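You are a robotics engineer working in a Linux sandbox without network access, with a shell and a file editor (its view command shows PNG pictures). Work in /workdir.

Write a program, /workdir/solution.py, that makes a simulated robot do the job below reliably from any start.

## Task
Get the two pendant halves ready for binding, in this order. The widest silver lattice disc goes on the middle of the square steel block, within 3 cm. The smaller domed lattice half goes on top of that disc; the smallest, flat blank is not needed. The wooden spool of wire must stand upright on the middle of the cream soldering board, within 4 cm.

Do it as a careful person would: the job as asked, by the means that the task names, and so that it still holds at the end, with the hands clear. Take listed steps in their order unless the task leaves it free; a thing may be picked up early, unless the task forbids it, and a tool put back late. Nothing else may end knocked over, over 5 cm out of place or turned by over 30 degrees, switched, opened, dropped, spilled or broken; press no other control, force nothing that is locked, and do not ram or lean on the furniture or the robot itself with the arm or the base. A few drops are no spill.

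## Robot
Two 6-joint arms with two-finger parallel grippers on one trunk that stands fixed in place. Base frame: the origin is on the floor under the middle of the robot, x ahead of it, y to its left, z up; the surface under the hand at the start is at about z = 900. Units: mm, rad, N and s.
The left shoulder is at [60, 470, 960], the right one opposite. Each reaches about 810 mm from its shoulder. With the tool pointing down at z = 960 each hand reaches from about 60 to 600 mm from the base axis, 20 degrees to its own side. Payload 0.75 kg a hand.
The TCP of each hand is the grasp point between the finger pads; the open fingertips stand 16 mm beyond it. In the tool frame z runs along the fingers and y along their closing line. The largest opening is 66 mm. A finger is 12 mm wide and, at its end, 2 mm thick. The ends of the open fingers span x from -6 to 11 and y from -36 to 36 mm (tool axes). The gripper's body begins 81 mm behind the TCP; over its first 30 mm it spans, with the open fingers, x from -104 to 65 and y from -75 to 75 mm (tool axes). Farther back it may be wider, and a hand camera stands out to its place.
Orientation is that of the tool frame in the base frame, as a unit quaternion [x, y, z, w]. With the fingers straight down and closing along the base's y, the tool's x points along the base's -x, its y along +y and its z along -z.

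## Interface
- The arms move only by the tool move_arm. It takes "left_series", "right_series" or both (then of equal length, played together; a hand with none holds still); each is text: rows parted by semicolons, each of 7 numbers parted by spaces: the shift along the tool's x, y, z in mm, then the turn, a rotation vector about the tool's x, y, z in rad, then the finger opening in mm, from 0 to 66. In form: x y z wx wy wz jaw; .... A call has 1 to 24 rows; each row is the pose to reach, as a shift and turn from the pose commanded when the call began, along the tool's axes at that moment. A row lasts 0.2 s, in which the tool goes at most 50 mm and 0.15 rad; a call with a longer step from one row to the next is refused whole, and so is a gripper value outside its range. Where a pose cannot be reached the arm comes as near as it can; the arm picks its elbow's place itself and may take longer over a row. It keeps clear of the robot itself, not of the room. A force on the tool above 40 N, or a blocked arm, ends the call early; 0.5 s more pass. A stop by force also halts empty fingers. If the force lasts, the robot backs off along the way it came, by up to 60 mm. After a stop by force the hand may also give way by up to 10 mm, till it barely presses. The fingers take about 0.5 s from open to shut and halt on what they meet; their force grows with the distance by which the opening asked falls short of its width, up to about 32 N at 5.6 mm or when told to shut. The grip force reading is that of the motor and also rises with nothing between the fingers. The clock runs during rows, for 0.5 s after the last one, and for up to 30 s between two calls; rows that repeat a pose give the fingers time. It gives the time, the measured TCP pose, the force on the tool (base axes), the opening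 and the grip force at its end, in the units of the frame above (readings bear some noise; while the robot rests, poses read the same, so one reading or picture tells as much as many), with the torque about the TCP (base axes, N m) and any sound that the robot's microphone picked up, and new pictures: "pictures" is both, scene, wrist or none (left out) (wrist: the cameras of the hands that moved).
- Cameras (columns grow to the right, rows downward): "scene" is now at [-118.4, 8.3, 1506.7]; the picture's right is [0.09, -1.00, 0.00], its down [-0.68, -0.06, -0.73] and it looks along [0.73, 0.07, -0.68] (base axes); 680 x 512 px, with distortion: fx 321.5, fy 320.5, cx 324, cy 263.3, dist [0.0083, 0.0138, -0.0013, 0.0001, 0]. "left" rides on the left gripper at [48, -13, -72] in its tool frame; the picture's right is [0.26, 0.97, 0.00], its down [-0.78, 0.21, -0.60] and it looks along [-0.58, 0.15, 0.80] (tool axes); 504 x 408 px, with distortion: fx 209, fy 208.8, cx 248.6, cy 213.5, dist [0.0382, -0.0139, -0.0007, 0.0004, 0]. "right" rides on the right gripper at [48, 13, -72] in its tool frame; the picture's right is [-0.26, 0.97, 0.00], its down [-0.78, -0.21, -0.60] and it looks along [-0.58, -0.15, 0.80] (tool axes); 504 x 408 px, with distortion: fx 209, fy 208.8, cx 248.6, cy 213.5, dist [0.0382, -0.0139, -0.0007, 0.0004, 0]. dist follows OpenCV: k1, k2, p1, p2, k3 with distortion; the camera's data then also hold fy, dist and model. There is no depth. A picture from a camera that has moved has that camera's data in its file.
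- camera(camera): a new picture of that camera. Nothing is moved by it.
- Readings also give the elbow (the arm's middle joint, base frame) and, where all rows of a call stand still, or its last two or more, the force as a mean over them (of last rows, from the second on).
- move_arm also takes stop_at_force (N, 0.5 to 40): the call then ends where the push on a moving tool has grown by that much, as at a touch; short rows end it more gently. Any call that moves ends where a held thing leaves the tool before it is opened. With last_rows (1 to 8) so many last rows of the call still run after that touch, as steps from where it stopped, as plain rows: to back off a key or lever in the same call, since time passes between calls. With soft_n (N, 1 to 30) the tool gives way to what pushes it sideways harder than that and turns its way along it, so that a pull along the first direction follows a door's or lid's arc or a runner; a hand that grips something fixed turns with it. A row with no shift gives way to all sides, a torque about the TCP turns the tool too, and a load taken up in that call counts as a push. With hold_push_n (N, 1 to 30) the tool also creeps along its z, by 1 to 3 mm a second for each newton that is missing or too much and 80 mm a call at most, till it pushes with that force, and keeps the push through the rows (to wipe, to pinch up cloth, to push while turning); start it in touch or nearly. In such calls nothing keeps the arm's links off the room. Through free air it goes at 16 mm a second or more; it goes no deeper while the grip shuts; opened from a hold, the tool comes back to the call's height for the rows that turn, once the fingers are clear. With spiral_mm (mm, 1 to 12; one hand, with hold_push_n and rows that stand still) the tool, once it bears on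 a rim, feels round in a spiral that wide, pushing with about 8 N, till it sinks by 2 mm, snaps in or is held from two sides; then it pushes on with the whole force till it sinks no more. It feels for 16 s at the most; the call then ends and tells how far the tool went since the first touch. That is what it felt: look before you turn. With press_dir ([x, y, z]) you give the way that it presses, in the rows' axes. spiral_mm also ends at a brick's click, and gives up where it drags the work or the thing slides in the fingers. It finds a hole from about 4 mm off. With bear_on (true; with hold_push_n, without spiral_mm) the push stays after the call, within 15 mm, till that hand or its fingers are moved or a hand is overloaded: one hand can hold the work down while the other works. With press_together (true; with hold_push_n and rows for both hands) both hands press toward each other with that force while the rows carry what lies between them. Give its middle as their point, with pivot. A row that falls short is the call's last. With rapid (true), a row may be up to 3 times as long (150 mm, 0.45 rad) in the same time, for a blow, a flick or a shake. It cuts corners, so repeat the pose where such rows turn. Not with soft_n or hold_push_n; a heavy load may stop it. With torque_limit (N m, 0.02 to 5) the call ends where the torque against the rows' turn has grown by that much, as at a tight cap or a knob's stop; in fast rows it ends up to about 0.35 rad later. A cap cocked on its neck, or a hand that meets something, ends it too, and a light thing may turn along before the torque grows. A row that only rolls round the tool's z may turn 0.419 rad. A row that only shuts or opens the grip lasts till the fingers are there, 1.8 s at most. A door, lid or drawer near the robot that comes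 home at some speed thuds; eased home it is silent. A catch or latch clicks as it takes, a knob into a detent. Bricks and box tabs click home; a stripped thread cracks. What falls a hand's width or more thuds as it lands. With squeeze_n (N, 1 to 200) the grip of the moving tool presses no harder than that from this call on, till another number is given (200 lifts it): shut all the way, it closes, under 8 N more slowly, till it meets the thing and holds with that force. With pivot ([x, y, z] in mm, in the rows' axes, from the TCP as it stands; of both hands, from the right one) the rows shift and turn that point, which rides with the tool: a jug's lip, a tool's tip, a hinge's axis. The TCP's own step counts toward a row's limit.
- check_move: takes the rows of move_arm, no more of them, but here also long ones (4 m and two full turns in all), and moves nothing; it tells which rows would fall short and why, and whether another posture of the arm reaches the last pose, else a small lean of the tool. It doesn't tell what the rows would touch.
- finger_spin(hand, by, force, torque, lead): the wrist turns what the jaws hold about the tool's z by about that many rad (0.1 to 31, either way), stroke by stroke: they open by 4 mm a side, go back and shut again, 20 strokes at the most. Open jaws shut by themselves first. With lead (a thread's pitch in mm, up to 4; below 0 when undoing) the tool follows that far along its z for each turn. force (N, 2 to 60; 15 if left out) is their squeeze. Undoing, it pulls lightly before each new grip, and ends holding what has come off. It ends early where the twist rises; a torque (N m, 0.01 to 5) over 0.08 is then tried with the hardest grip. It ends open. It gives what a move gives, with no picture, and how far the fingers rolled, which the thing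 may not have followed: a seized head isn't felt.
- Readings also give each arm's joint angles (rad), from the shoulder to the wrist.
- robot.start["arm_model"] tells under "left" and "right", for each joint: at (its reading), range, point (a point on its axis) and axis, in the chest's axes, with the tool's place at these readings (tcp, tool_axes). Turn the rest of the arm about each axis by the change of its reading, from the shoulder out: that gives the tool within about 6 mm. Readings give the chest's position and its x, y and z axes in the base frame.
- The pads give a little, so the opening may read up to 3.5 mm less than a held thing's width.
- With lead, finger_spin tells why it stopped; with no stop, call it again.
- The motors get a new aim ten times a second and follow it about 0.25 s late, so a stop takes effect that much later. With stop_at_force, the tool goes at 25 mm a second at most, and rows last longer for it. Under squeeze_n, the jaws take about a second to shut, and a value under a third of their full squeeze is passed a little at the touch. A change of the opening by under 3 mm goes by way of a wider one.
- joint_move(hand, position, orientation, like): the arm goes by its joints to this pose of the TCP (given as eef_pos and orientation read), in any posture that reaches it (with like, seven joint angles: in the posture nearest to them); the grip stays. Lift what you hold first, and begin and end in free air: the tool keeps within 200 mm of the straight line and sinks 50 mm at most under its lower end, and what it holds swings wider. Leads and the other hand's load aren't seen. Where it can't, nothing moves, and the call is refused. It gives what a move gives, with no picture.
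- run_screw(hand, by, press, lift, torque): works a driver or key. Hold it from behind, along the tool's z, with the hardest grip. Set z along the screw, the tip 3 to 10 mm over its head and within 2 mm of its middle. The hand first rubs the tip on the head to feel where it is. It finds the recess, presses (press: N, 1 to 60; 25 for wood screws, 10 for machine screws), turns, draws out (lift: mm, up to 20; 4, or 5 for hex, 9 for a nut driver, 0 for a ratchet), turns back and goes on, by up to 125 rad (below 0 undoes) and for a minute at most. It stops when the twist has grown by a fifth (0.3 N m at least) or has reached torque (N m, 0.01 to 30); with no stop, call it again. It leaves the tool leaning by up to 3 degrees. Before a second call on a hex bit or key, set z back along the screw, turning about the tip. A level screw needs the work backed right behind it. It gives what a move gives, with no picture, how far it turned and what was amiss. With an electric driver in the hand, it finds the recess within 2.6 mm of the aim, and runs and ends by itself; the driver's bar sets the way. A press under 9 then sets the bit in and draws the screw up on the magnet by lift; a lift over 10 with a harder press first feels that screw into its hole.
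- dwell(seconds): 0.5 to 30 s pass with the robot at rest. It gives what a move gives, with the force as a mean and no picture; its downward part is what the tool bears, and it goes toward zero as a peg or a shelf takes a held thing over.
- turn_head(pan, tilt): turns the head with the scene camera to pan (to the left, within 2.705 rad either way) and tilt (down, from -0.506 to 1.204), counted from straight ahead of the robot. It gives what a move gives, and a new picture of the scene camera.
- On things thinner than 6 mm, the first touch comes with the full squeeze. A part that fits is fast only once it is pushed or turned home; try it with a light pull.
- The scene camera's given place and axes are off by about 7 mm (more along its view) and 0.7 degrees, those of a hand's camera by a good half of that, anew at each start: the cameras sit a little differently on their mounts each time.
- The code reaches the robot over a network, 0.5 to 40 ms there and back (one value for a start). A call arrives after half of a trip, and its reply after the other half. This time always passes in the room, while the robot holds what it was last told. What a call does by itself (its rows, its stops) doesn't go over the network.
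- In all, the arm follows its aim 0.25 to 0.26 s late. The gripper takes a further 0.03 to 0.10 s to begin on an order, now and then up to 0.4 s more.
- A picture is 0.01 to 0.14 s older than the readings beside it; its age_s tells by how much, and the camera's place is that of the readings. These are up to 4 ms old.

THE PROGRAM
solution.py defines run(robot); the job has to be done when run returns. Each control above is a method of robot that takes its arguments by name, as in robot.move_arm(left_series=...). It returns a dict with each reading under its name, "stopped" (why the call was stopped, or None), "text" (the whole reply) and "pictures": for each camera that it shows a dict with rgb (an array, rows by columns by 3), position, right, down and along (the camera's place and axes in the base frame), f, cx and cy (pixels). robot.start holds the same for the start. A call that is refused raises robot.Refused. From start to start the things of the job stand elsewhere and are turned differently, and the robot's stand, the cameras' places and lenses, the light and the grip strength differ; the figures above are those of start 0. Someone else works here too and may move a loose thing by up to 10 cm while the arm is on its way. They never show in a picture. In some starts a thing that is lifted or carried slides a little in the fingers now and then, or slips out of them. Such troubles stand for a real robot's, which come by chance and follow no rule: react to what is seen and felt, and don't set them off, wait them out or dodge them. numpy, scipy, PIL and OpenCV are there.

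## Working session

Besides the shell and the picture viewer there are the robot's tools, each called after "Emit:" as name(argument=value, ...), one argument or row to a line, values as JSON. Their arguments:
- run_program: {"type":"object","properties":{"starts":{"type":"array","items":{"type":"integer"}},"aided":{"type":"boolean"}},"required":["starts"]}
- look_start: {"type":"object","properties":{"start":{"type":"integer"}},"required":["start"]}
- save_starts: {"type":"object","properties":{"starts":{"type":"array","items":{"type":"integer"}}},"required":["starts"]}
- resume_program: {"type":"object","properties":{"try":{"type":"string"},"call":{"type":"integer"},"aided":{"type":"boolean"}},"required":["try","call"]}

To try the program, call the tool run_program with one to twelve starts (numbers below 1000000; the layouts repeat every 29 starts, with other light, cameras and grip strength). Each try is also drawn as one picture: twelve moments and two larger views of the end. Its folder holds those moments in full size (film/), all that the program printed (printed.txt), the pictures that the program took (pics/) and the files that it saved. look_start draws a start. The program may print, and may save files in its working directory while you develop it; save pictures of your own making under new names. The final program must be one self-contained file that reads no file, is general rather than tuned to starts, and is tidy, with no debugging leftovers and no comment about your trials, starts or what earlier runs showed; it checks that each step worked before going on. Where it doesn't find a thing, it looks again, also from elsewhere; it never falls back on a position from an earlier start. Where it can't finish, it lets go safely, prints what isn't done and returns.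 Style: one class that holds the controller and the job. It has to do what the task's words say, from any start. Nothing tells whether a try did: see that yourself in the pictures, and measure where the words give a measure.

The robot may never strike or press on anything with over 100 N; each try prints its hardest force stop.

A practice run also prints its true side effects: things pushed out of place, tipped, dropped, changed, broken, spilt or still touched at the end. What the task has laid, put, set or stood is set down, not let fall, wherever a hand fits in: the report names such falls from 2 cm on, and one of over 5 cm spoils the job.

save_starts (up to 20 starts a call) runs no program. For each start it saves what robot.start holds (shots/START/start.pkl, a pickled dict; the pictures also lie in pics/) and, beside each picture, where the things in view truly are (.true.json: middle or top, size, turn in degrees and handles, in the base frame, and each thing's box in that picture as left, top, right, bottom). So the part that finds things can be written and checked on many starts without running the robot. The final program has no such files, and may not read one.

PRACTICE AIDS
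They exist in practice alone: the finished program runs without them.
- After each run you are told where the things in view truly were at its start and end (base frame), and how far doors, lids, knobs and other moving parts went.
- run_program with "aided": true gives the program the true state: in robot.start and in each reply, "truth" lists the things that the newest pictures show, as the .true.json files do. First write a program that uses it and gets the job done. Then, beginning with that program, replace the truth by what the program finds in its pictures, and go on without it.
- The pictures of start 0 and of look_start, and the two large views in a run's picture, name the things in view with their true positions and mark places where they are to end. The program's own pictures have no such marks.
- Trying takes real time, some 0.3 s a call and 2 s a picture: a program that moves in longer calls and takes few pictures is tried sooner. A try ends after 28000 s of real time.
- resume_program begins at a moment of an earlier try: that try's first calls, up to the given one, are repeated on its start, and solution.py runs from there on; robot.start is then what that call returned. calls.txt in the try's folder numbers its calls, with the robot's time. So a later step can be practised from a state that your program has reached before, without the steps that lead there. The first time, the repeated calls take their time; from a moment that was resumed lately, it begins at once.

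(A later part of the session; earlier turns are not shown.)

View /workdir/runs/036_start195/film.png

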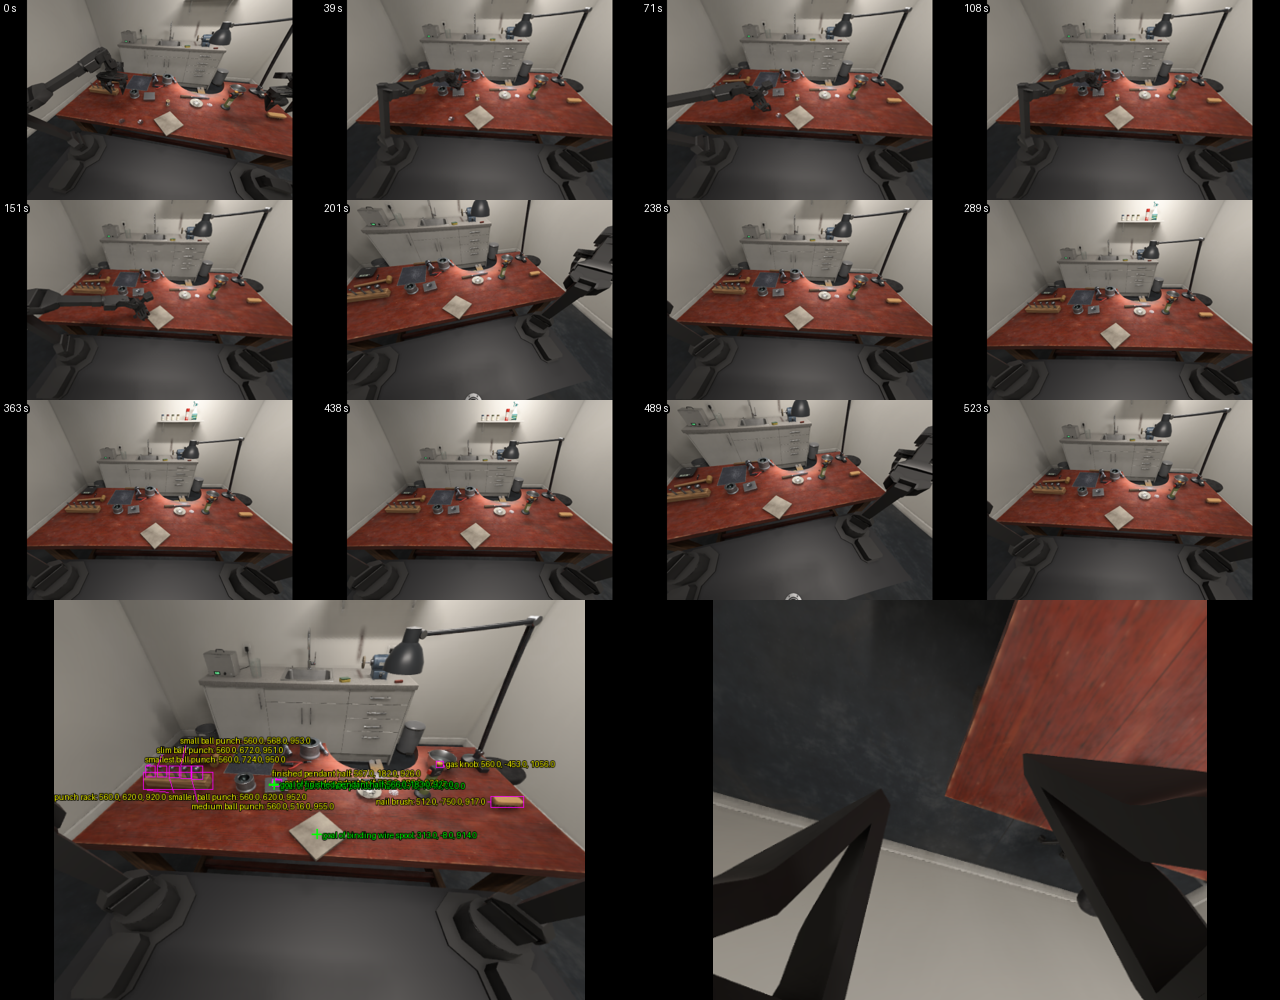

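```bash
cd /workdir && wc -l src/*.py && sed -n 1,330p src/50_control.py
```

```text
   56 src/00_head.py
  103 src/10_geometry.py
  256 src/12_arm.py
   37 src/15_fingers.py
   77 src/18_outline.py
   54 src/20_rim.py
   48 src/22_slab.py
  100 src/24_spool.py
  108 src/30_scene.py
  606 src/50_control.py
    4 src/90_run.py
 1449 total


class PendantJob:
    """The controller and the job. A step that cannot go on raises RuntimeError, and the bench is surveyed anew."""

    def __init__(self, robot):
        self.robot = robot
        self.reply = robot.start
        self.arms = {hand: make_arm(robot.start, hand) for hand in HANDS}
        self.command = {hand: self.pose(hand) for hand in HANDS}
        self.jaw = dict.fromkeys(HANDS, OPEN)
        self.parked = dict.fromkeys(HANDS, False)
        self.mounts = {}
        self.gazes = cycle(GAZES)
        self.gaze = next(self.gazes)
        self.scene = None
        self.offset = np.zeros(3)       # where the working hand finds things, less where the head sees them
        self.footward = np.zeros(3)     # which way the foot of a lying spool points, where that is known
        self.held = None
        self.before = None              # the head's picture from before the spool was taken up
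        self.changes = []               # and the places that differed from it afterwards
        self.sighted = []               # the spool as a hand's camera saw it, where the head's saw it wrongly
        self.examined = []
        self.done = []
        for hand in HANDS:
            if hand in robot.start.get("pictures", {}):
                self.hand_view(hand, robot.start)

    # ------------------------------------------------------------ readings

    def pose(self, hand):
        return (np.array(self.reply[hand + "_eef_pos"], float),
                Rotation.from_quat(self.reply[hand + "_orientation"]).as_matrix())

    def tip(self, hand):
        tcp, axes = self.pose(hand)
        return tcp + axes @ TIP

    def axes(self, hand):
        return self.pose(hand)[1]

    def gap(self, hand):
        return float(self.reply[hand + "_finger_gap"])

    def hand_view(self, hand, reply=None):
        """A new picture from a hand's camera, whose mount is calibrated on the open fingers."""
        view = make_view((reply or self.robot.camera(camera=hand))["pictures"][hand])
        tcp, axes = self.pose(hand)
        known = self.mounts.get(hand)
        if self.gap(hand) > OPEN - 2 and (known is None or known.contrast < 0.6):
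            local = SimpleNamespace(**{**vars(view), "eye": axes.T @ (view.eye - tcp), "axes": axes.T @ view.axes})
            mount = calibrate_mount(local, self.gap(hand))
            if mount and (known is None or mount.contrast > known.contrast):
                known = self.mounts[hand] = mount
        if known:
            view.eye, view.axes = tcp + axes @ known.eye, axes @ known.axes
        return view

    # -------------------------------------------------------------- motion

    def send(self, hand, poses, **options):
        """Play TCP poses as rows and keep track of the commanded pose.

        On a stretched arm the joints' friction alone can trip the force limit. Such a move is resumed once,
        and again for as long as the arm gets less stretched by it.
        """
        stretched = np.inf
        while poses:
            batch, poses = poses[:24], poses[24:]
            origin, frame = self.command[hand]
            rows = [(*(frame.T @ (tcp - origin)), *turn_vector(frame.T @ axes), self.jaw[hand]) for tcp, axes in batch]
            series = "; ".join(" ".join(f"{value:.5f}" for value in row) for row in rows)
            self.reply = self.robot.move_arm(**{hand + "_series": series}, **options)
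            here, stop = self.pose(hand), self.reply["stopped"]
            self.command[hand] = here if stop else batch[-1]
            if stop:
                before, stretched = stretched, stretch(self.arms[hand], self.tip(hand), here[1])
                if not ("force" in stop and 10 < stretched < before - 0.5):
                    raise RuntimeError(stop)
                poses = steps([here] + batch[nearest(batch, here):] + poses, 10.0, 0.1)
            elif "out of reach" in self.reply["text"]:
                way = steps([(origin, frame)] + batch, 1.0, 0.005)
                self.command[hand] = way[nearest(way, here)]
                raise RuntimeError(f"a pose was out of the {hand} hand's reach")

    def follow(self, hand, waypoints, stride=32.0):
        """Take the tip through (place, axes) waypoints, leading each joint by what its friction will cost."""
        arm = self.arms[hand]
        angles = inverse(arm, *self.pose(hand), np.array(self.reply[hand + "_joint angles"], float)[arm.live])
        backward, onward = trail(arm, self.tip(hand))
        lead = np.clip(inverse(arm, *self.command[hand], angles) - angles, backward - 0.02, onward + 0.015)
        way, commands = [(self.tip(hand), self.axes(hand))], [self.command[hand]]
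        for pose in waypoints:
            wide = abs(facing(arm, *pose) - facing(arm, *way[-1])) > 2
            way += [between(arm, way[-1], pose, 0.5), pose] if wide else [pose]
        for tip, axes in steps(way, stride, 0.11):
            tcp = within_reach(arm, tip, axes) - axes @ TIP
            wanted = np.clip(inverse(arm, tcp, axes, angles), *arm.limits)
            if length(forward(arm, wanted)[0] - tcp) > 30:
                raise RuntimeError(f"the {hand} arm's joints do not allow the way through {tip.round()}")
            run = wanted - angles
            backward, onward = trail(arm, tip)
            needed = np.where(run > 0, onward, backward)
            rate = np.where((needed - lead) * run > 0, 6.0, 0.15) * np.abs(run)
            lead = lead + np.clip(needed - lead, -rate, rate)
            angles = wanted
            commands.append(forward(arm, angles + lead)[:2])
        self.send(hand, steps(commands, 48.0, 0.145))

    def reach(self, hand, tip, axes, stride=12.0, within=4.0):
        """Go straight to a pose, and correct what the readings say is still missing."""
        tip = within_reach(self.arms[hand], tip, axes)
        for _ in range(3):
            if length(self.tip(hand) - tip) < within and length(self.axes(hand) - axes) < 0.03:
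                break
            self.follow(hand, [(tip, axes)], stride)

    def nudge(self, hand, shift, roll=0.0):
        """Shift the command, and raise the closing line's left end by the roll."""
        tcp, axes = self.command[hand]
        self.send(hand, steps([(tcp, axes), (tcp + shift, turn(roll * np.cross(axes[:, 1], UP)) @ axes)], 4.0, 0.1))

    def set_jaw(self, hand, opening, **options):
        self.jaw[hand] = opening
        self.send(hand, [self.command[hand]] * 3, **options)

    def sink(self, hand, goal, beyond=0.0, roll=None):
        """Lower the tip in small steps onto the goal, or this far beyond it. True if it came to bear on something.

        The tip bears when it stays behind the command; above the goal that may just be the joints' friction.
        """
        slack, sliding, roll = 0.0, False, self.axes(hand)[2, 1] if roll is None else roll
        for _ in range(60):
            before = self.tip(hand)
            error = goal - before
            if error[2] > beyond - 0.6:
                break
            drop = float(np.clip(abs(error[2]) - 3, 1.5, 4.0 if error[2] < 0 else 2.5))
            askew = np.clip(roll - self.axes(hand)[2, 1], -0.03, 0.03)
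            self.nudge(hand, at_height(np.clip(0.6 * error, -4, 4) * (slack == 0), -drop),
                       0.7 * askew * (slack == 0 and abs(askew) > 0.01))
            followed = before[2] - self.tip(hand)[2] > 0.62 * drop
            slack, sliding = 0.0 if followed else slack + drop, sliding or followed
            if self.reply[hand + "_force"][2] > BEARING or slack > (5 if sliding and error[2] > -4 else 36):
                self.nudge(hand, min(slack + 2, 7 if self.held else 3) * UP)
                return True
        return False

    def rest_pose(self, hand, outward):
        """A high pose near the shoulder, turned outward by this angle."""
        arm = self.arms[hand]
        heading = outward * np.sign(arm.shoulder[1])
        return at_height(arm.shoulder + 290 * ahead(heading), BENCH + 225), attitude(heading, 0)

    def look_down_on(self, hand, place, heading):
        """Bring an empty hand over a place, above everything on the bench, and take as steep a picture as it can."""
        for way, lean in product((heading, bearing(self.arms[hand], place)), np.arange(0.1, 1.2, 0.05)):
            axes = attitude(way, lean)
            tip = at_height(place - (TRAVEL_HEIGHT - place[2]) * np.tan(lean) * ahead(way), TRAVEL_HEIGHT)
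            if comfortable(self.arms[hand], tip, axes, 32 - 20 * lean):
                break
        else:
            raise RuntimeError(f"the {hand} hand cannot look at {place[:2].round()}")
        here = self.tip(hand)
        if self.parked[hand]:
            via = [self.rest_pose(hand, 0.3), self.rest_pose(hand, -0.4)]
        else:
            via = [(at_height(here, max(here[2], TRAVEL_HEIGHT)), self.axes(hand))]
        self.parked[hand], self.jaw[hand] = False, OPEN
        self.follow(hand, via + [(tip, axes)])
        return self.hand_view(hand)

    def bend_elbow(self, hand):
        """Rows cannot tell a straight elbow which way to bend, so the hand is drawn in by the joints."""
        arm, angles = self.arms[hand], np.array(self.reply[hand + "_joint angles"], float)
        if angles[arm.live][ELBOW] < BENT:
            tcp, axes = self.pose(hand)
            tcp -= 100 * ahead(bearing(arm, tcp))
            angles[arm.live] = inverse(arm, tcp, axes, angles[arm.live])
            self.reply = self.robot.joint_move(hand=hand, position=tcp.tolist(), like=angles.tolist(),
                                               orientation=self.reply[hand + "_orientation"])
            self.command[hand] = self.pose(hand) if self.reply["stopped"] else (tcp, axes)
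            if self.reply["stopped"]:
                raise RuntimeError(self.reply["stopped"])

    def park(self, hand):
        if not self.parked[hand]:
            self.bend_elbow(hand)
            here = self.tip(hand)
            if here[2] < TRAVEL_HEIGHT - 15:
                self.follow(hand, [(at_height(here, TRAVEL_HEIGHT), self.axes(hand))], 20.0)
            self.jaw[hand] = OPEN
            self.follow(hand, [self.rest_pose(hand, outward) for outward in (-0.4, 0.3, 1.0)])
            self.parked[hand] = True

    # ------------------------------------------------------------ surveying

    def survey(self):
        """Look at the bench with both hands out of the way, and take back steps that no longer hold."""
        for hand in HANDS:
            self.park(hand)
        self.reply = self.robot.turn_head(pan=self.gaze[0], tilt=self.gaze[1])
        view = make_view(self.reply["pictures"]["scene"])
        if self.before:
            self.changes, self.before = changed_places(self.before, view) + self.changes[:5], None
        self.scene = read_scene(view, self.changes)
        self.scene.spools += self.sighted
        self.sighted = []
        for name, slab in self.scene.slabs.items():
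            if slab.seen < 0.6:
                self.look_elsewhere(name)
        for name in self.done:
            slab, tolerance = STEPS[name]
            middle = self.scene.slabs[slab].centre
            if all(thing.lying or length(thing.foot - middle) > tolerance + 10 for thing in self.candidates(name)):
                print(f"The {name} is no longer on the middle of the {slab}.")
                self.done = self.done[:self.done.index(name)]
                break

    def look_elsewhere(self, name):
        self.gaze = next(self.gazes)
        raise RuntimeError(f"the {name} is not in view")

    def candidates(self, name):
        return self.scene.spools if name == "spool" else self.scene.lattices

    def history(self, thing):
        """The candidates examined before at the same place."""
        return [seen for seen in self.examined
                if seen is not thing and seen.lying == thing.lying and length(seen.foot - thing.foot) < 12]

    def likeliest(self, name):
        """The candidate to examine next: one known to be the thing, else the one that disappointed least."""
        def order(thing):
            kinds = [seen.kind for seen in self.history(thing)]
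            misses = sum(4 if kind else 1 for kind in kinds if kind != name)
            return -1 if name in [thing.kind] + kinds[-1:] else misses, not thing.clear, thing.rank

        if not self.candidates(name):
            self.look_elsewhere(name)
        return min(self.candidates(name), key=order)

    def obstacles(self, thing, over=None):
        """The posts of everything but the thing itself, and but what lies at or under the place `over`."""
        slabs = [slab for slab in self.scene.slabs.values() if over is None or inset(slab, over) < 0]
        loose = [other for other in self.scene.spools + self.scene.lattices
                 if other.clear and length(other.foot - thing.foot) > 30
                 and (over is None or length(other.foot - over) > 25)]
        return np.vstack([thing.others] + [other.posts for other in slabs + loose])

    def plan(self, name, thing, arms):
        """A grip that takes the thing to its slab or, where none does so well, to a free place on the way there."""
        def grip_for(source, target):
            posts = self.obstacles(thing, source), self.obstacles(thing, target)
            return plan_grip(arms, name, source, target, *posts, tried)

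        tried = [seen.grip for seen in self.history(thing) if hasattr(seen, "grip")]
        if thing.lying:
            return plan_lying_grip(arms, thing, self.footward, self.obstacles(thing, thing.foot), tried)
        middle = self.scene.slabs[STEPS[name][0]].centre
        best = grip_for(thing.foot, middle)
        least = best.cost if best else np.inf
        places = sorted(free_places(self.obstacles(thing)), key=lambda place: length(2 * place - thing.foot - middle))
        for place in places[:30] if least > RELAY_COST else []:
            legs = grip_for(thing.foot, place), grip_for(place, middle)
            if all(legs) and RELAY_COST + legs[0].cost + legs[1].cost < least:
                least, best = RELAY_COST + legs[0].cost + legs[1].cost, legs[0]
        return best

    def arm_in_scene(self, hand):
        """The arm, for planning, in the frame in which the head sees things."""
        return SimpleNamespace(shoulder=self.arms[hand].shoulder - self.offset)

    def note_offset(self, thing, found):
        """Once a step has shown the head's error, a thing that is found farther off than that has been moved."""
        change = at_height(found - self.offset - thing.foot, 0)
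        if self.done and length(change) > DRIFT:
            thing.foot = thing.foot + change
        self.offset = np.clip(found - thing.foot, -HEAD_ERROR, HEAD_ERROR)

    def replan(self, grip, found):
        """Suit the grip to where the hand's camera has found the thing."""
        self.note_offset(grip.thing, found)
        vars(grip).update(vars(self.plan(grip.name, grip.thing, {grip.hand: self.arm_in_scene(grip.hand)}) or grip))

    def plan_righting(self, grip, to_foot):
        arms = {hand: self.arm_in_scene(hand) for hand in HANDS}
        if not plan_raising(arms, grip, to_foot, self.obstacles(grip.thing)):
            raise RuntimeError(f"there is no room to turn the {grip.name} the right way up")

    # ------------------------------------------------------------- handling

    def level(self, grip, tilt):
        """Axes of the grip, trimmed by the tilt that level things appear to have: the hand's own error."""
        grip.roll, pitch = np.clip((turn(-UP * grip.heading) @ [*tilt, 0])[:2], -0.12, 0.12)
        if self.held is None:
            grip.lean = min(grip.lean, (1.18 if grip.name == "spool" else 0.95) - pitch)
        return attitude(grip.heading, grip.lean, grip.roll)

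    def look_aslant(self, grip, rim):
        axes = attitude(grip.heading, grip.lean)
        self.follow(grip.hand, [(rim.centre + rise * UP, axes) for rise in (70, 38)], 20.0)
        return self.hand_view(grip.hand)

    def examine_half(self, grip):
        """What kind of lattice piece a candidate is, by two near looks, and its rim.

        Pieces may lie close together, so a rim that the last look there did not take for this one is passed over.
        """
        thing = grip.thing
        last = [seen for seen in self.examined[:-1] if length(seen.foot - thing.foot) < 70][-1:]
        passed = [seen.rim for seen in last if seen.kind != grip.name and hasattr(seen, "rim")]
        view = self.look_down_on(grip.hand, thing.foot, grip.heading)
        steep = find_rim(view, thing.foot + 5 * UP, 56, RIM_TILTS, but=passed)
        if steep.seen < 0.45:
            return None, steep
        thing.rim = steep.centre
        self.replan(grip, steep.centre)
        slant = find_rim(self.look_aslant(grip, steep), steep.centre, 18, steep.tilt + 0.3 * RIM_TILTS)
        depth, agreement = bowl_depth(steep, slant)
        if slant.seen < 0.4 or agreement < 0.3:
            return None, slant
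        thing.upturned = depth < -2     # only the piece that fell from the hand lies so
        return grip.name if thing.upturned else min(DEPTHS, key=lambda name: abs(DEPTHS[name] - depth)), slant

    def sight_spool(self, grip):
        """The spool at a candidate, from above. If it lies otherwise than the head saw it, the work starts anew."""
        thing = grip.thing
        view = self.look_down_on(grip.hand, thing.foot + 25 * UP, grip.heading)
        spool = find_spool(view, thing.foot, 80, thing.lying)
```

```bash
cd /workdir && sed -n 330,610p src/50_control.py; cat src/90_run.py
```

```text
        spool = find_spool(view, thing.foot, 80, thing.lying)
        if not spool.real or spool.seen < 0.6:
            spool = max(spool, find_spool(view, thing.foot, 80, not thing.lying), key=credit)
        seen = spool_candidate(spool.centre - self.offset, spool.lying, spool.axis, -np.inf)
        astray = thing.lying and length(seen.foot - thing.foot) > DRIFT
        if spool.real and (astray or abs(spool.axis @ thing.axis) < 0.94):
            seen.kind, self.sighted = "spool", [seen]
            raise RuntimeError(f"the spool {'lies' if spool.lying else 'stands'} otherwise than it seemed from afar")
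        thing.axis = spool.axis
        return spool

    def examine_spool(self, grip):
        """Whether a candidate is the spool, and its outline once two near looks in a row agree on its place."""
        hand, spool = grip.hand, self.sight_spool(grip)
        for _ in range(3):
            if not spool.real:
                break
            self.replan(grip, spool.centre)
            axes = attitude(grip.heading, grip.lean)
            eye = axes @ (EYE - TIP)
            if spool.lying:
                back = (65 + 60 * grip.lean) * ahead(grip.heading)      # keeps the near end inside the picture
                tip = at_height(spool.centre - back - eye, spool.centre[2] + 55)
            else:
                tip = at_height(spool.centre - 45 * axes[:, 2], spool.centre[2] + 105 - eye[2])
            if axes[:, 1] @ self.axes(hand)[:, 1] < 0:
                self.look_down_on(hand, spool.centre, bearing(self.arms[hand], spool.centre))
            self.follow(hand, [(tip, axes)], 20.0)
            before, spool = spool, find_spool(self.hand_view(hand), spool.centre, 20, spool.lying)
            if spool.real and length(spool.centre - before.centre) < 14:
                return "spool", spool
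        return None, spool

    def prepare_turning(self, grip, rim):
        """An upturned piece is stood on its edge, a little past upright, from where it sinks onto its bowl."""
        foot = grip.thing.foot
        cost, heading = best_stance(self.arm_in_scene(grip.hand), foot, TIP, RAISING_LEAN, grip.opening,
                                    self.obstacles(grip.thing, foot), np.linspace(-1.8, 1.8, 19))
        if cost < 1.5:
            self.follow(grip.hand, [(at_height(rim.centre, TRAVEL_HEIGHT), attitude(way, 0.3))
                                    for way in (grip.heading, heading)])
            grip.heading, grip.lean = heading, RAISING_LEAN
        self.plan_righting(grip, 0.0)
        return find_rim(self.look_aslant(grip, rim), grip.thing.rim, 18, 0.15 * RIM_TILTS, 0.04, upturned=True)

    def surround_half(self, grip, rim):
        """Bring the fingertips down on both sides of a rim; gives the foot of the piece."""
        upturned = grip.thing.upturned
        if upturned:
            rim = self.prepare_turning(grip, rim)
        hand, axes = grip.hand, self.level(grip, rim.tilt)
        height = 0.7 if upturned else HEIGHTS[grip.name] - 0.7
        self.jaw[hand] = grip.opening
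        self.reach(hand, rim.centre + 12 * UP, axes, 8.0)
        rim = find_rim(self.hand_view(hand), rim.centre, 10, [rim.tilt], 0.01, 6.0, upturned=upturned)
        if rim.seen < 0.4:
            raise RuntimeError(f"the {grip.name} is no longer under the hand")
        foot = rim.centre - height * UP
        self.sink(hand, foot + max(height - 5.0, 0.4) * UP, 7.0 * upturned, grip.roll)
        if length(self.tip(hand) - foot) > 7:
            raise RuntimeError(f"the fingers did not get down around the {grip.name}")
        return foot

    def surround_spool(self, grip, spool):
        """Slide the fingers along both sides of the spool; gives its foot."""
        hand, axes = grip.hand, self.level(grip, spool.tilt)
        tip = spool.centre + turn([*spool.tilt, 0]) @ UP * SPOOL_GRIP + axes @ (TIP - PAD)
        self.reach(hand, tip - 38 * axes[:, 2], axes)
        self.reach(hand, tip, axes, 8.0, 3.0)
        if length(self.tip(hand) - tip) > 20:
            raise RuntimeError("the fingers do not reach around the spool")
        return spool.centre

    def surround_lying_spool(self, grip, spool):
        """Settle where a lying spool goes and bring the fingers down beside it; gives the point under its middle."""
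        hand, axes = grip.hand, attitude(grip.heading, grip.lean)
        x, y, _ = turn(-grip.heading * UP) @ spool.axis * (-1 if spool.hole else 1)
        to_foot = np.arctan2(round(y), round(x))
        self.plan_righting(grip, to_foot)
        self.footward = ahead(grip.last_heading + to_foot) * (not grip.tumble)
        tip = spool.centre + axes @ (TIP - PAD) + (SPOOL_RADIUS + 2) * UP
        self.follow(hand, [(tip + 45 * UP, axes)], 16.0)
        self.reach(hand, tip + 25 * UP, axes, 8.0)
        self.sink(hand, tip)
        if length(self.tip(hand) - tip) > 7:
            raise RuntimeError("the fingers did not get down around the spool")
        return spool.centre

    def check_hold(self):
        grip = self.held
        if abs(self.gap(grip.hand) - grip.width) > 5:
            raise RuntimeError(f"the fingers, {self.gap(grip.hand):.0f} mm apart, do not hold the {grip.name}")

    def grasp(self, grip, foot):
        """Shut the fingers, and note the point of the thing that it will be set down on."""
        if grip.tumble:
            far, high = (SPOOL_HEIGHT / 2, SPOOL_RADIUS) if grip.name == "spool" else (RIM_RADIUS, 0.0)
            foot = foot + far * ahead(grip.heading) + high * UP
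        self.held = grip
        grip.origin, grip.origin_axes = self.tip(grip.hand), self.axes(grip.hand)
        grip.foot = grip.origin_axes.T @ (foot - grip.origin) * [1, 0, 1]
        try:
            self.set_jaw(grip.hand, 0.0, squeeze_n=SQUEEZE)
            self.check_hold()
        except RuntimeError:
            self.release()
            raise

    def tip_over(self, place, axes):
        """Where the tip is when the held thing hangs clear above a place."""
        return place + (MARGIN + SLIDES[self.held.name]) * UP - axes @ self.held.foot

    def carry(self, place, axes):
        """Take the held thing, low over the bench and around what stands there, till it hangs over a place."""
        grip = self.held
        hand = grip.hand
        body = np.vstack([grip.foot + ring(RIM_RADIUS, 0, 12)[0] @ axes, hand_points(self.gap(hand))])
        doubt = 0.0 if self.done else max(length(self.offset) - DRIFT, 0.0)
        posts = self.obstacles(grip.thing) + np.insert(self.offset + SLIDES[grip.name] * UP, 2, doubt)
        way = plan_carry(self.arms[hand], (self.tip(hand), self.axes(hand)), (self.tip_over(place, axes), axes),
                         body, BENCH + self.offset[2] + MARGIN, posts)
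        self.reach(hand, *way[0], 10.0, 5.0)
        self.check_hold()
        self.follow(hand, way[1:], 16.0)
        self.reach(hand, *way[-1], 10.0, 6.0)
        self.check_hold()

    def hover(self, place, axes):
        self.reach(self.held.hand, self.tip_over(place, axes), axes)
        self.check_hold()

    def sight_goal(self):
        """Carry the held thing to its slab and find there, with the hand's camera, where its foot is to go."""
        grip = self.held
        name = STEPS[grip.name][0]
        back = (80 if name == "board" else 32) * ahead(grip.heading)
        middle = grip.target + self.offset
        self.carry(middle - back, attitude(grip.heading, grip.lean, grip.roll))
        for _ in range(3):
            slab = find_slab(self.hand_view(grip.hand), name, middle, 120, True)
            moved = length(slab.centre - middle)
            if slab.seen > 0.45 and moved < 45:
                break
            if slab.seen > 0.35:
                middle = at_height(slab.centre, middle[2])
            else:
                back = back + 25 * ahead(grip.heading)
            self.carry(middle - back, attitude(grip.heading, grip.lean, grip.roll))
        else:
            raise RuntimeError(f"the {name} is not where it was seen")
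        axes = self.level(grip, slab.tilt)
        if grip.name != "dome":
            return slab.centre, axes
        self.hover(slab.centre + 16 * UP, axes)
        disc = find_rim(self.hand_view(grip.hand), slab.centre + 4 * UP, 20, [slab.tilt], 0.01, 4.0)
        if disc.seen < 0.3:
            if length(grip.thing.foot - grip.target) < STEPS["disc"][1]:
                grip.thing.kind = "disc"
            raise RuntimeError("the disc does not show on the block")
        return at_height(disc.centre, slab.centre[2] + 1.3), axes

    def set_down(self, foot, axes):
        """Lower the held thing till it bears, let go and lift the fingers off it."""
        grip = self.held
        self.hover(foot, axes)
        if not self.sink(grip.hand, foot - axes @ grip.foot, 30.0):
            raise RuntimeError(f"nothing bears the {grip.name} where it is to go")
        self.check_hold()
        self.release()

    def release(self):
        grip, self.held = self.held, None
        hand, axes = grip.hand, self.axes(grip.hand)
        self.set_jaw(hand, grip.opening)
        away = 15 * UP - 45 * axes[:, 2] if grip.name == "spool" else 40 * UP
        self.reach(hand, self.tip(hand) + away, axes, 10.0, 8.0)

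    def put_back(self):
        grip = self.held
        self.check_hold()
        if length((self.tip(grip.hand) - grip.origin)[:2]) > 10:
            self.carry(grip.origin + grip.origin_axes @ grip.foot, grip.origin_axes)
        self.sink(grip.hand, grip.origin, 25.0)
        self.release()

    def let_down(self):
        self.sink(self.held.hand, at_height(self.tip(self.held.hand), BENCH + self.offset[2]))
        self.release()

    def recover(self):
        """After a trouble, put back what is still held; failing that, let it down where it is and let go."""
        for action in (self.put_back, self.let_down, self.release):
            if self.held:
                self.attempt(lambda: self.set_jaw(self.held.hand, 0.0))
                if self.gap(self.held.hand) > 2:
                    self.attempt(action)
                else:
                    self.held = None

    # -------------------------------------------------------------- the job

    def confirm(self, grip, goal):
        """Look at what was set down: it has to be where it was put, and that near the middle of its slab."""
        slab_name, tolerance = STEPS[grip.name]
        view = self.look_down_on(grip.hand, goal, grip.heading)
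        slab = find_slab(view, slab_name, goal, 40, True)
        if grip.name == "spool":
            found = find_spool(view, goal, 30)
            there = found.real
        else:
            found = find_rim(view, at_height(goal, slab.centre[2] + 6), 16, [slab.tilt], 0.01, 4.0)
            there = found.seen > 0.3
        off = length((found.centre - slab.centre)[:2])
        if not there or slab.seen < 0.4 or off > tolerance:
            raise RuntimeError(f"the {grip.name} does not show on the middle of the {slab_name}")
        print(f"The {grip.name} is {off:.0f} mm from the middle of the {slab_name}.")
        self.done.append(grip.name)
        self.offset = np.clip(slab.centre - grip.target, -HEAD_ERROR, HEAD_ERROR)
        if grip.name == "disc":
            self.examined.append(SimpleNamespace(kind="disc", foot=grip.target, lying=False, rim=found.centre))

    def pick_up(self, name):
        thing = self.likeliest(name)
        thing.others = other_things(self.scene, thing)
        self.examined.append(thing)
        grip = self.plan(name, thing, self.arms)
        if not grip:
            raise RuntimeError(f"no hand can take the {name} from {thing.foot[:2].round()} to its place")
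        grip.thing = thing
        thing.kind, outline = (self.examine_spool if name == "spool" else self.examine_half)(grip)
        if thing.kind != name:
            self.gaze = next(self.gazes)
            raise RuntimeError(f"looking for the {name} at {thing.foot[:2].round()} showed {thing.kind or 'nothing'}")
        thing.grip = grip
        if name == "spool":
            foot = (self.surround_lying_spool if thing.lying else self.surround_spool)(grip, outline)
        else:
            foot = self.surround_half(grip, outline)
        self.note_offset(thing, foot)
        self.before = self.scene.view if name == "spool" else None
        self.grasp(grip, foot)

    def put_down(self):
        grip = self.held
        grip.heading, grip.lean = grip.last_heading, grip.lean - grip.tumble
        if grip.target[2] == BENCH:
            goal, axes = grip.target + self.offset, attitude(grip.heading, grip.lean, grip.roll)
            self.carry(goal, axes)
            self.set_down(goal, axes)
        else:
            goal, axes = self.sight_goal()
            self.set_down(goal, axes)
            self.confirm(grip, goal)

    def attempt(self, action):
        try:
            return action()
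        except (RuntimeError, self.robot.Refused) as trouble:
            print(f"Trouble: {trouble}.")

    def advance(self):
        """One round of work; True once the survey shows the whole job done."""
        self.survey()
        if len(self.done) == len(STEPS):
            return True
        self.pick_up(list(STEPS)[len(self.done)])
        self.put_down()
        return False

    def run(self):
        for _ in range(ROUNDS):
            if self.attempt(self.advance):
                print("The job is done.")
                return
            self.recover()
        self.attempt(self.survey)
        print("Not done: " + (", ".join(f"placing the {name}" for name in STEPS if name not in self.done) or "nothing"))


def run(robot):
    PendantJob(robot).run()
```

```bash
cd /workdir && cat src/00_head.py src/12_arm.py; cat build.sh
```

```text
"""Stack the two pendant halves on the steel block and stand the wire spool on the soldering board."""
from itertools import cycle, product
from types import SimpleNamespace

import cv2
import numpy as np
from scipy import ndimage
from scipy.optimize import least_squares
from scipy.spatial.transform import Rotation

UP = np.array([0.0, 0.0, 1.0])
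HANDS = ("left", "right")

# The steps in their order: the thing, the slab it goes on, and how far from the middle it may be left (mm).
STEPS = {"disc": ("block", 18.0), "dome": ("block", 25.0), "spool": ("board", 25.0)}
ROUNDS = 24
GAZES = ((0.05, 0.8), (0.3, 0.9), (-0.25, 0.9), (0.0, 0.65))        # the head's pan and tilt
HEAD_ERROR = np.array([55.0, 55.0, 12.0])                           # how far off its camera may place a thing
DRIFT = 28.0                                                        # and how much that varies over the bench

# The things, in mm.
BENCH = 900.0
MIDDLE, EXTENT = np.array([490.0, 50.0, BENCH]), (300.0, 520.0)     # the part of the bench that is searched
SLABS = {"block": (100.0, 20.0), "board": (150.0, 14.0)}    # side, height
RIM_RADIUS = 19.9                   # to the middle of a lattice piece's rim wire
HEIGHTS = {"blank": 2.0, "disc": 5.0, "dome": 8.0}
DEPTHS = {"blank": 0.0, "disc": 3.3, "dome": 6.9}
RIM_TILTS = np.array([(0, 0), (0.35, 0), (0.18, 0.3), (-0.18, 0.3), (-0.35, 0), (-0.18, -0.3), (0.18, -0.3)])
SPOOL_RADIUS, SPOOL_HEIGHT, FLANGE = 16.5, 50.0, 4.0
WIDTHS = {"disc": 2 * RIM_RADIUS, "dome": 2 * RIM_RADIUS, "spool": 31.0}
WOOD_HUE = 0.15 + 0.17j            # log(red / green) + i log(green / blue)

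# The hand, in its tool frame.
TIP = np.array([7.6, 0.0, 17.0])    # between the fingertip corners that are lowest when the hand leans
PAD = np.array([2.7, 0.0, 2.0])
FINGER_OUTLINE = TIP + np.array([[4.9, 7.7, -20.0], [0, 0.7, 0], [-9.8, 0.7, 0], [-15.5, 1.7, -20.0]])
EYE = np.array([48.0, 0.0, -72.0])
WRIST = np.array([0.0, 0.0, -200.0])
OPEN, RIM_OPENING = 66.0, 56.0
SQUEEZE, BEARING = 20.0, 14.0       # N: the grip, and an upward push that friction alone does not give
RAISING_LEAN = 0.95                 # a quarter turn back from it still keeps the hand off the bench
TUMBLES = {"spool": np.pi / 2, "disc": 1.67, "dome": 1.67}
SPOOL_GRIP = 40.0                   # height of the pads above the spool's foot
OVERREACH = 55.0                    # a spool that seems this far out of reach is tried with the very fingertips
RELAY_COST = 8.0                    # what it weighs in a plan to set a thing down on its way and take it anew

# The arm: its span from shoulder to wrist, and how far friction lets each joint trail (rad) when it runs
# backward or forward, with the fingertips 300 mm and 700 mm from the shoulder.
SPAN = (165.0, 600.0)
TRAIL_NEAR = np.array([[-3, -11, -11, -3, -5, -3], [3, 14, 4, 3, 7, 3]]) / 1000
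TRAIL_FAR = np.array([[-3, -43, -2, -3, -15, -3], [3, 7, 14, 3, -2, 3]]) / 1000
ELBOW, BENT = 2, 0.35               # the elbow among the moving joints, and a reading safely past straight
TRAVEL_HEIGHT = BENCH + 120
LOW, BERTH = 60.0, 50.0             # how high most things on the bench are at most, and the berth for tall ones
MARGIN = 22.0                       # under a carried thing, for the arm's sag
SLIDES = {"disc": 0.0, "dome": 0.0, "spool": 10.0}          # more of it for what may slide down in the fingers


# -------------------------------------------------------------- kinematics

def make_arm(start, hand):
    model = start["arm_model"][hand]
    chest = np.array(start["chest position"], float)
    live = [i for i, axis in enumerate(model["axis"]) if length(axis) > 0.5]
    axes = np.array(model["axis"], float)[live]
    points = np.array(model["point"], float)[live] + chest
    return SimpleNamespace(
        live=live, at=np.array(model["at"], float)[live], points=points, shoulder=points[1],
        limits=(np.array(model["range"], float)[live] + [0.05, -0.05]).T,
        axes=axes / np.linalg.norm(axes, axis=1)[:, None], tcp=np.array(model["tcp"], float) + chest,
        tool=Rotation.from_matrix(np.array(model["tool_axes"], float).T).as_matrix())


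def forward(arm, angles):
    """TCP, tool axes and Jacobian at these joint angles."""
    rotation, shift, axes, points = np.eye(3), np.zeros(3), [], []
    for axis, point, change in zip(arm.axes, arm.points, angles - arm.at):
        axes.append(rotation @ axis)
        points.append(rotation @ point + shift)
        step = turn(axis * change)
        shift = shift + rotation @ (point - step @ point)
        rotation = rotation @ step
    tcp = rotation @ arm.tcp + shift
    return tcp, rotation @ arm.tool, np.vstack([np.cross(axes, tcp - np.array(points)).T, np.transpose(axes)])


def inverse(arm, tcp, axes, angles):
    """Joint angles near the given ones for a pose, with the elbow up, and damped where the wrist is straight."""
    scale = np.array([1, 1, 1, 200, 200, 200.0])
    for _ in range(15):
        now, now_axes, jacobian = forward(arm, angles)
        error = np.r_[tcp - now, turn_vector(axes @ now_axes.T)] * scale
        if length(error) < 0.05:
            break
        jacobian = jacobian * scale[:, None]
        step = np.linalg.solve(jacobian.T @ jacobian + 60 * np.eye(6), jacobian.T @ error)
        angles = angles + step / max(1.0, np.abs(step).max() / 0.2)
        angles[ELBOW] = max(angles[ELBOW], BENT)
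    return angles


def trail(arm, tip):
    return TRAIL_NEAR + (TRAIL_FAR - TRAIL_NEAR) * (length((tip - arm.shoulder)[:2]) - 300) / 400


def bearing(arm, point):
    return float(np.arctan2(point[1] - arm.shoulder[1], point[0] - arm.shoulder[0]))


def shoulder_to_wrist(arm, tip, axes):
    return tip + axes @ (WRIST - TIP) - arm.shoulder


def stretch(arm, tip, axes):
    """How far the arm is into the last 50 mm of its span, where friction shows large in the force readings."""
    return max(length(shoulder_to_wrist(arm, tip, axes)) - (SPAN[1] - 50), 0.0)


def within_reach(arm, tip, axes):
    """The tip, drawn level toward the shoulder as far as the arm's span demands."""
    wrist = shoulder_to_wrist(arm, tip, axes)
    excess = length(wrist[:2]) - np.sqrt(max(SPAN[1] ** 2 - wrist[2] ** 2, 0))
    return tip - max(excess, 0) * at_height(wrist, 0) / length(wrist[:2])


def comfortable(arm, tip, axes, spare):
    """Whether the arm reaches a pose with some span to spare, its wrist bent and not rolled to its end."""
    wrist = shoulder_to_wrist(arm, tip, axes)
    span = length(wrist)
    if not SPAN[0] < span < SPAN[1] - spare or length(wrist[:2]) < 90:
        return False
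    pitch = np.arcsin(wrist[2] / span) - np.arccos(span / (SPAN[1] + 6))
    forearm = np.cos(pitch) * at_height(wrist, 0) / length(wrist[:2]) + np.sin(pitch) * UP
    x, y, z = forearm @ axes
    bend, roll = np.arccos(np.clip(z, -1, 1)), np.arctan2(y, -x)
    return 0.25 < bend < 2.05 and abs(roll) < 2.6 and forearm[2] > axes[2, 2]


def facing(arm, tip, axes):
    """The hand's heading, counted within half a turn of the arm's own."""
    straight = bearing(arm, tip + axes @ (WRIST - TIP))
    closing = turn(-straight * UP) @ axes[:, 1]
    return straight + np.arctan2(-closing[0], closing[1])


def between(arm, start, end, share):
    """A (tip, axes) on the way from one to another, on which the hand swings round by the front."""
    swing = (facing(arm, *end) - facing(arm, *start)) * UP
    tilt = turn_vector(turn(-swing) @ end[1] @ start[1].T)
    return start[0] + share * (end[0] - start[0]), turn(share * swing) @ turn(share * tilt) @ start[1]


# --------------------------------------------------------------- clearance

def hand_points(opening):
    """Points on the hand's outside, from its tip along the tool's axes."""
    points = [(x, side * (opening / 2 + y), z)
              for z, front, back, thick in ((17, 7.6, -2.2, 2.5), (-3, 12.5, -9, 9), (-23, 17.5, -16, 16),
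                                            (-50, 25, -28, 28))
              for x in (front, back) for y in (0, thick) for side in (-1, 1)]
    points += [(x, y, z) for x, z in ((57, -63), (66, -78)) for y in (-25, 0, 25)]
    points += [(x, y, -81) for x in (38, -38, -104) for y in (-75, -38, 0, 38, 75)]
    points += [(38, y, z) for y in (-38, 38) for z in (-140, -200)]
    return np.array(points, float) - TIP


def side_gaps(points, posts):
    """Level distances from points to obstacles, which are upright posts: x, y, radius, top."""
    return np.hypot(points[:, None, 0] - posts[:, 0], points[:, None, 1] - posts[:, 1]) - posts[:, 2]


def clearance(points, posts):
    return float(np.maximum(side_gaps(points, posts), points[:, 2:] - posts[:, 3]).min(initial=100.0))


def rise_needed(points, posts):
    """How far points must rise to clear the posts near them."""
    rise = posts[:, 3] + MARGIN - points[:, 2:]
    return float(rise[side_gaps(points, posts) < 16].max(initial=0.0))


def slab_posts(slab):
    cells = level_grid([0, 0], slab.side / 2 - 5, (slab.side - 10) / 9, 0).reshape(-1, 3) @ turn(UP * slab.yaw).T
    return np.c_[slab.centre[:2] + cells[:, :2], np.tile([7.0, slab.centre[2]], (len(cells), 1))]


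def round_post(foot, radius, height):
    return np.array([[foot[0], foot[1], radius, foot[2] + height]])


def inset(slab, points):
    """How far points lie inside a slab's outline, seen from above."""
    return slab.side / 2 - np.abs(((points - slab.centre) @ turn(UP * slab.yaw))[..., :2]).max(-1)


def nearby(point, posts):
    return posts[side_gaps(point[None], posts)[0] < 200]


def free_places(posts):
    """Places with room all round, and more of it toward the bench's front edge."""
    places = level_grid([450, 0], (150, 420), 30.0, BENCH).reshape(-1, 3)
    return places[np.minimum(side_gaps(places, posts), side_gaps(places - [30, 0, 0], posts)).min(1) > 42]


def stance_cost(arm, point, hold, axes, opening, posts):
    """How stretched and how hemmed in the arm is with the tool's point `hold` at a point."""
    tip = point + axes @ (TIP - hold)
    if not (comfortable(arm, tip, axes, 8) and comfortable(arm, tip + 35 * UP, axes, 2)):
        return np.inf
    room = clearance(tip + hand_points(opening) @ axes.T, posts)
    return (stretch(arm, tip, axes) / 55) ** 2 + (max(16 - room, 0) / 12) ** 2 if room > -20 else np.inf


def best_stance(arm, point, hold, lean, opening, posts, swings=(0, 0.25, -0.25, 0.5, -0.5, 0.8, -0.8, 1.1, -1.1)):
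    """Cost and heading of the best stance at this lean."""
    straight = bearing(arm, point)
    return min((0.5 * abs(swing) + stance_cost(arm, point, hold, attitude(straight + swing, lean), opening, posts),
                straight + swing) for swing in swings)


def make_grip(name, hand, opening, heading, lean, **more):
    return SimpleNamespace(name=name, hand=hand, opening=opening, heading=heading, lean=lean, roll=0.0, **more)


def plan_grip(arms, name, source, target, source_posts, target_posts, tried):
    """The hand, the lean and the headings with which a thing is best taken from source to target, or None."""
    if name == "spool":
        hold, height, opening, leans, overreach = PAD, SPOOL_GRIP, OPEN, np.arange(0.6, 1.16, 0.05), OVERREACH
    else:
        hold, height, opening, leans, overreach = TIP, 0.0, RIM_OPENING, np.arange(0.45, 0.96, 0.05), 0.0
    source_posts, target_posts = nearby(source, source_posts), nearby(target, target_posts)
    least, best = np.inf, None
    for (hand, arm), lean in product(arms.items(), leans):
        way = bearing(arm, source)
        axes = attitude(way, lean)
        span = length(shoulder_to_wrist(arm, source + height * UP + axes @ (TIP - hold), axes))
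        short = np.clip(span + 12 - SPAN[1], 0, overreach)
        (first_cost, heading), (last_cost, last_heading) = (
            best_stance(arm, point + height * UP, hold, lean, opening, posts)
            for point, posts in ((source - short * ahead(way), source_posts), (target, target_posts)))
        cost = first_cost + last_cost + lean + length(source - arm.shoulder) / 2000 + short / 2
        cost += sum(other.hand == hand for other in tried)
        if cost < least:
            least, best = cost, make_grip(name, hand, opening, heading, lean, width=WIDTHS[name], target=target,
                                          last_heading=last_heading, tumble=0.0, cost=cost)
    return best


def plan_lying_grip(arms, spool, footward, posts, tried):
    """A grip on a lying spool, unlike those tried in vain, or None.

    One that leans far toward the spool's foot can stand it up. One by its ends draws it out of a tight place.
    """
    middle, posts = spool.foot + SPOOL_RADIUS * UP, nearby(spool.foot, posts)
    least, best = np.inf, None
    for (hand, arm), quarter, skew, lean in product(arms.items(), range(4), (0, 0.15, -0.15, 0.3, -0.3),
                                                    (RAISING_LEAN, 0.8, 0.65, 0.5, 0.3)):
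        heading, by_ends = np.arctan2(spool.axis[1], spool.axis[0]) + quarter * np.pi / 2 + skew, quarter % 2
        way = ahead(heading)
        cost = stance_cost(arm, middle, PAD, attitude(heading, lean), OPEN, posts) + abs(skew) + 0.2 * lean
        cost += 2.0 + 4 * abs(skew) if by_ends else 1.6 * (lean < RAISING_LEAN or way @ footward < 0)
        cost += sum(abs(way @ ahead(other.heading)) > 0.9 for other in tried) - 0.2 * way @ ahead(bearing(arm, middle))
        if cost < least:
            width = SPOOL_HEIGHT if by_ends else WIDTHS["spool"]
            least, best = cost, make_grip("spool", hand, OPEN, heading, lean, width=width)
    return best


def plan_raising(arms, grip, to_foot, posts):
    """Give a fallen thing's grip its target: on end where the grip allows it, else lying so that the next does.

    to_foot is the angle from the grip's heading to the way in which the thing's foot points.
    """
    def effort(arm, heading, lean):
        return 3 * sum(stance_cost(arm, place + SPOOL_RADIUS * UP, PAD, attitude(heading + leeway, lean), OPEN, near)
                       for leeway in (-0.2, 0.2))

    grip.tumble = TUMBLES[grip.name] * (np.cos(to_foot) > 0.7 and grip.lean == RAISING_LEAN)
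    arm, lean = arms[grip.hand], grip.lean - grip.tumble
    least, start = np.inf, (grip.thing.foot, attitude(grip.heading, grip.lean))
    for place in free_places(posts):
        near = nearby(place, posts)
        for heading in bearing(arm, place) + np.linspace(-2.0, 2.0, 11):
            cost = (length(place - start[0]) + abs(place[1])) / 1000 + 0.1 * abs(heading - facing(arm, *start))
            cost += effort(arm, heading, lean)
            if cost < least:
                way = [between(arm, start, (place, attitude(heading, lean)), share) for share in (0.2, 0.4, 0.6, 0.8)]
                cost += 2 * sum(not comfortable(arm, tip, axes, 0) for tip, axes in way)
            if cost < least and not grip.tumble:
                cost += min(effort(other, heading + to_foot, RAISING_LEAN) for other in arms.values())
            if cost < least:
                least, grip.target, grip.last_heading = cost, place, heading
    return least < np.inf


def plan_carry(arm, start, end, body, floor, posts):
    """Waypoints from one (tip, axes) to another that keep the body clear, and as near the floor as may be."""
    span = at_height(end[0] - start[0], 0)
    shares = np.linspace(0, 1, int(length(span) / 12 + length(turn_vector(end[1] @ start[1].T)) / 0.1) + 3)
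    straight = [between(arm, start, end, share) for share in shares]
    across = np.cross(UP, span) / max(length(span), 100.0)
    ways = []
    for bulge in (0, 35, -35, 70, -70, 110, -110):
        way = [(at_height(tip + bulge * np.sin(np.pi * share) * across, floor - (body @ axes[2]).min()), axes)
               for share, (tip, axes) in zip(shares, straight)]
        rises = ndimage.maximum_filter1d([rise_needed(tip + body @ axes.T, posts) for tip, axes in way], 5)
        way = [(tip + rise * UP, axes) for (tip, axes), rise in zip(way, rises)]
        strain = np.mean([not comfortable(arm, tip, axes, 0) for tip, axes in way])
        stretched = np.mean([stretch(arm, tip, axes) for tip, axes in way])
        ways.append((rises.max() + rises.mean() + 0.1 * abs(bulge) + 500 * strain + 2 * stretched, way))
    return min(ways, key=lambda option: option[0])[1] + [end]
#!/bin/bash
cd /workdir; cat src/*.py "$@" > solution.py; python3 check.py
```

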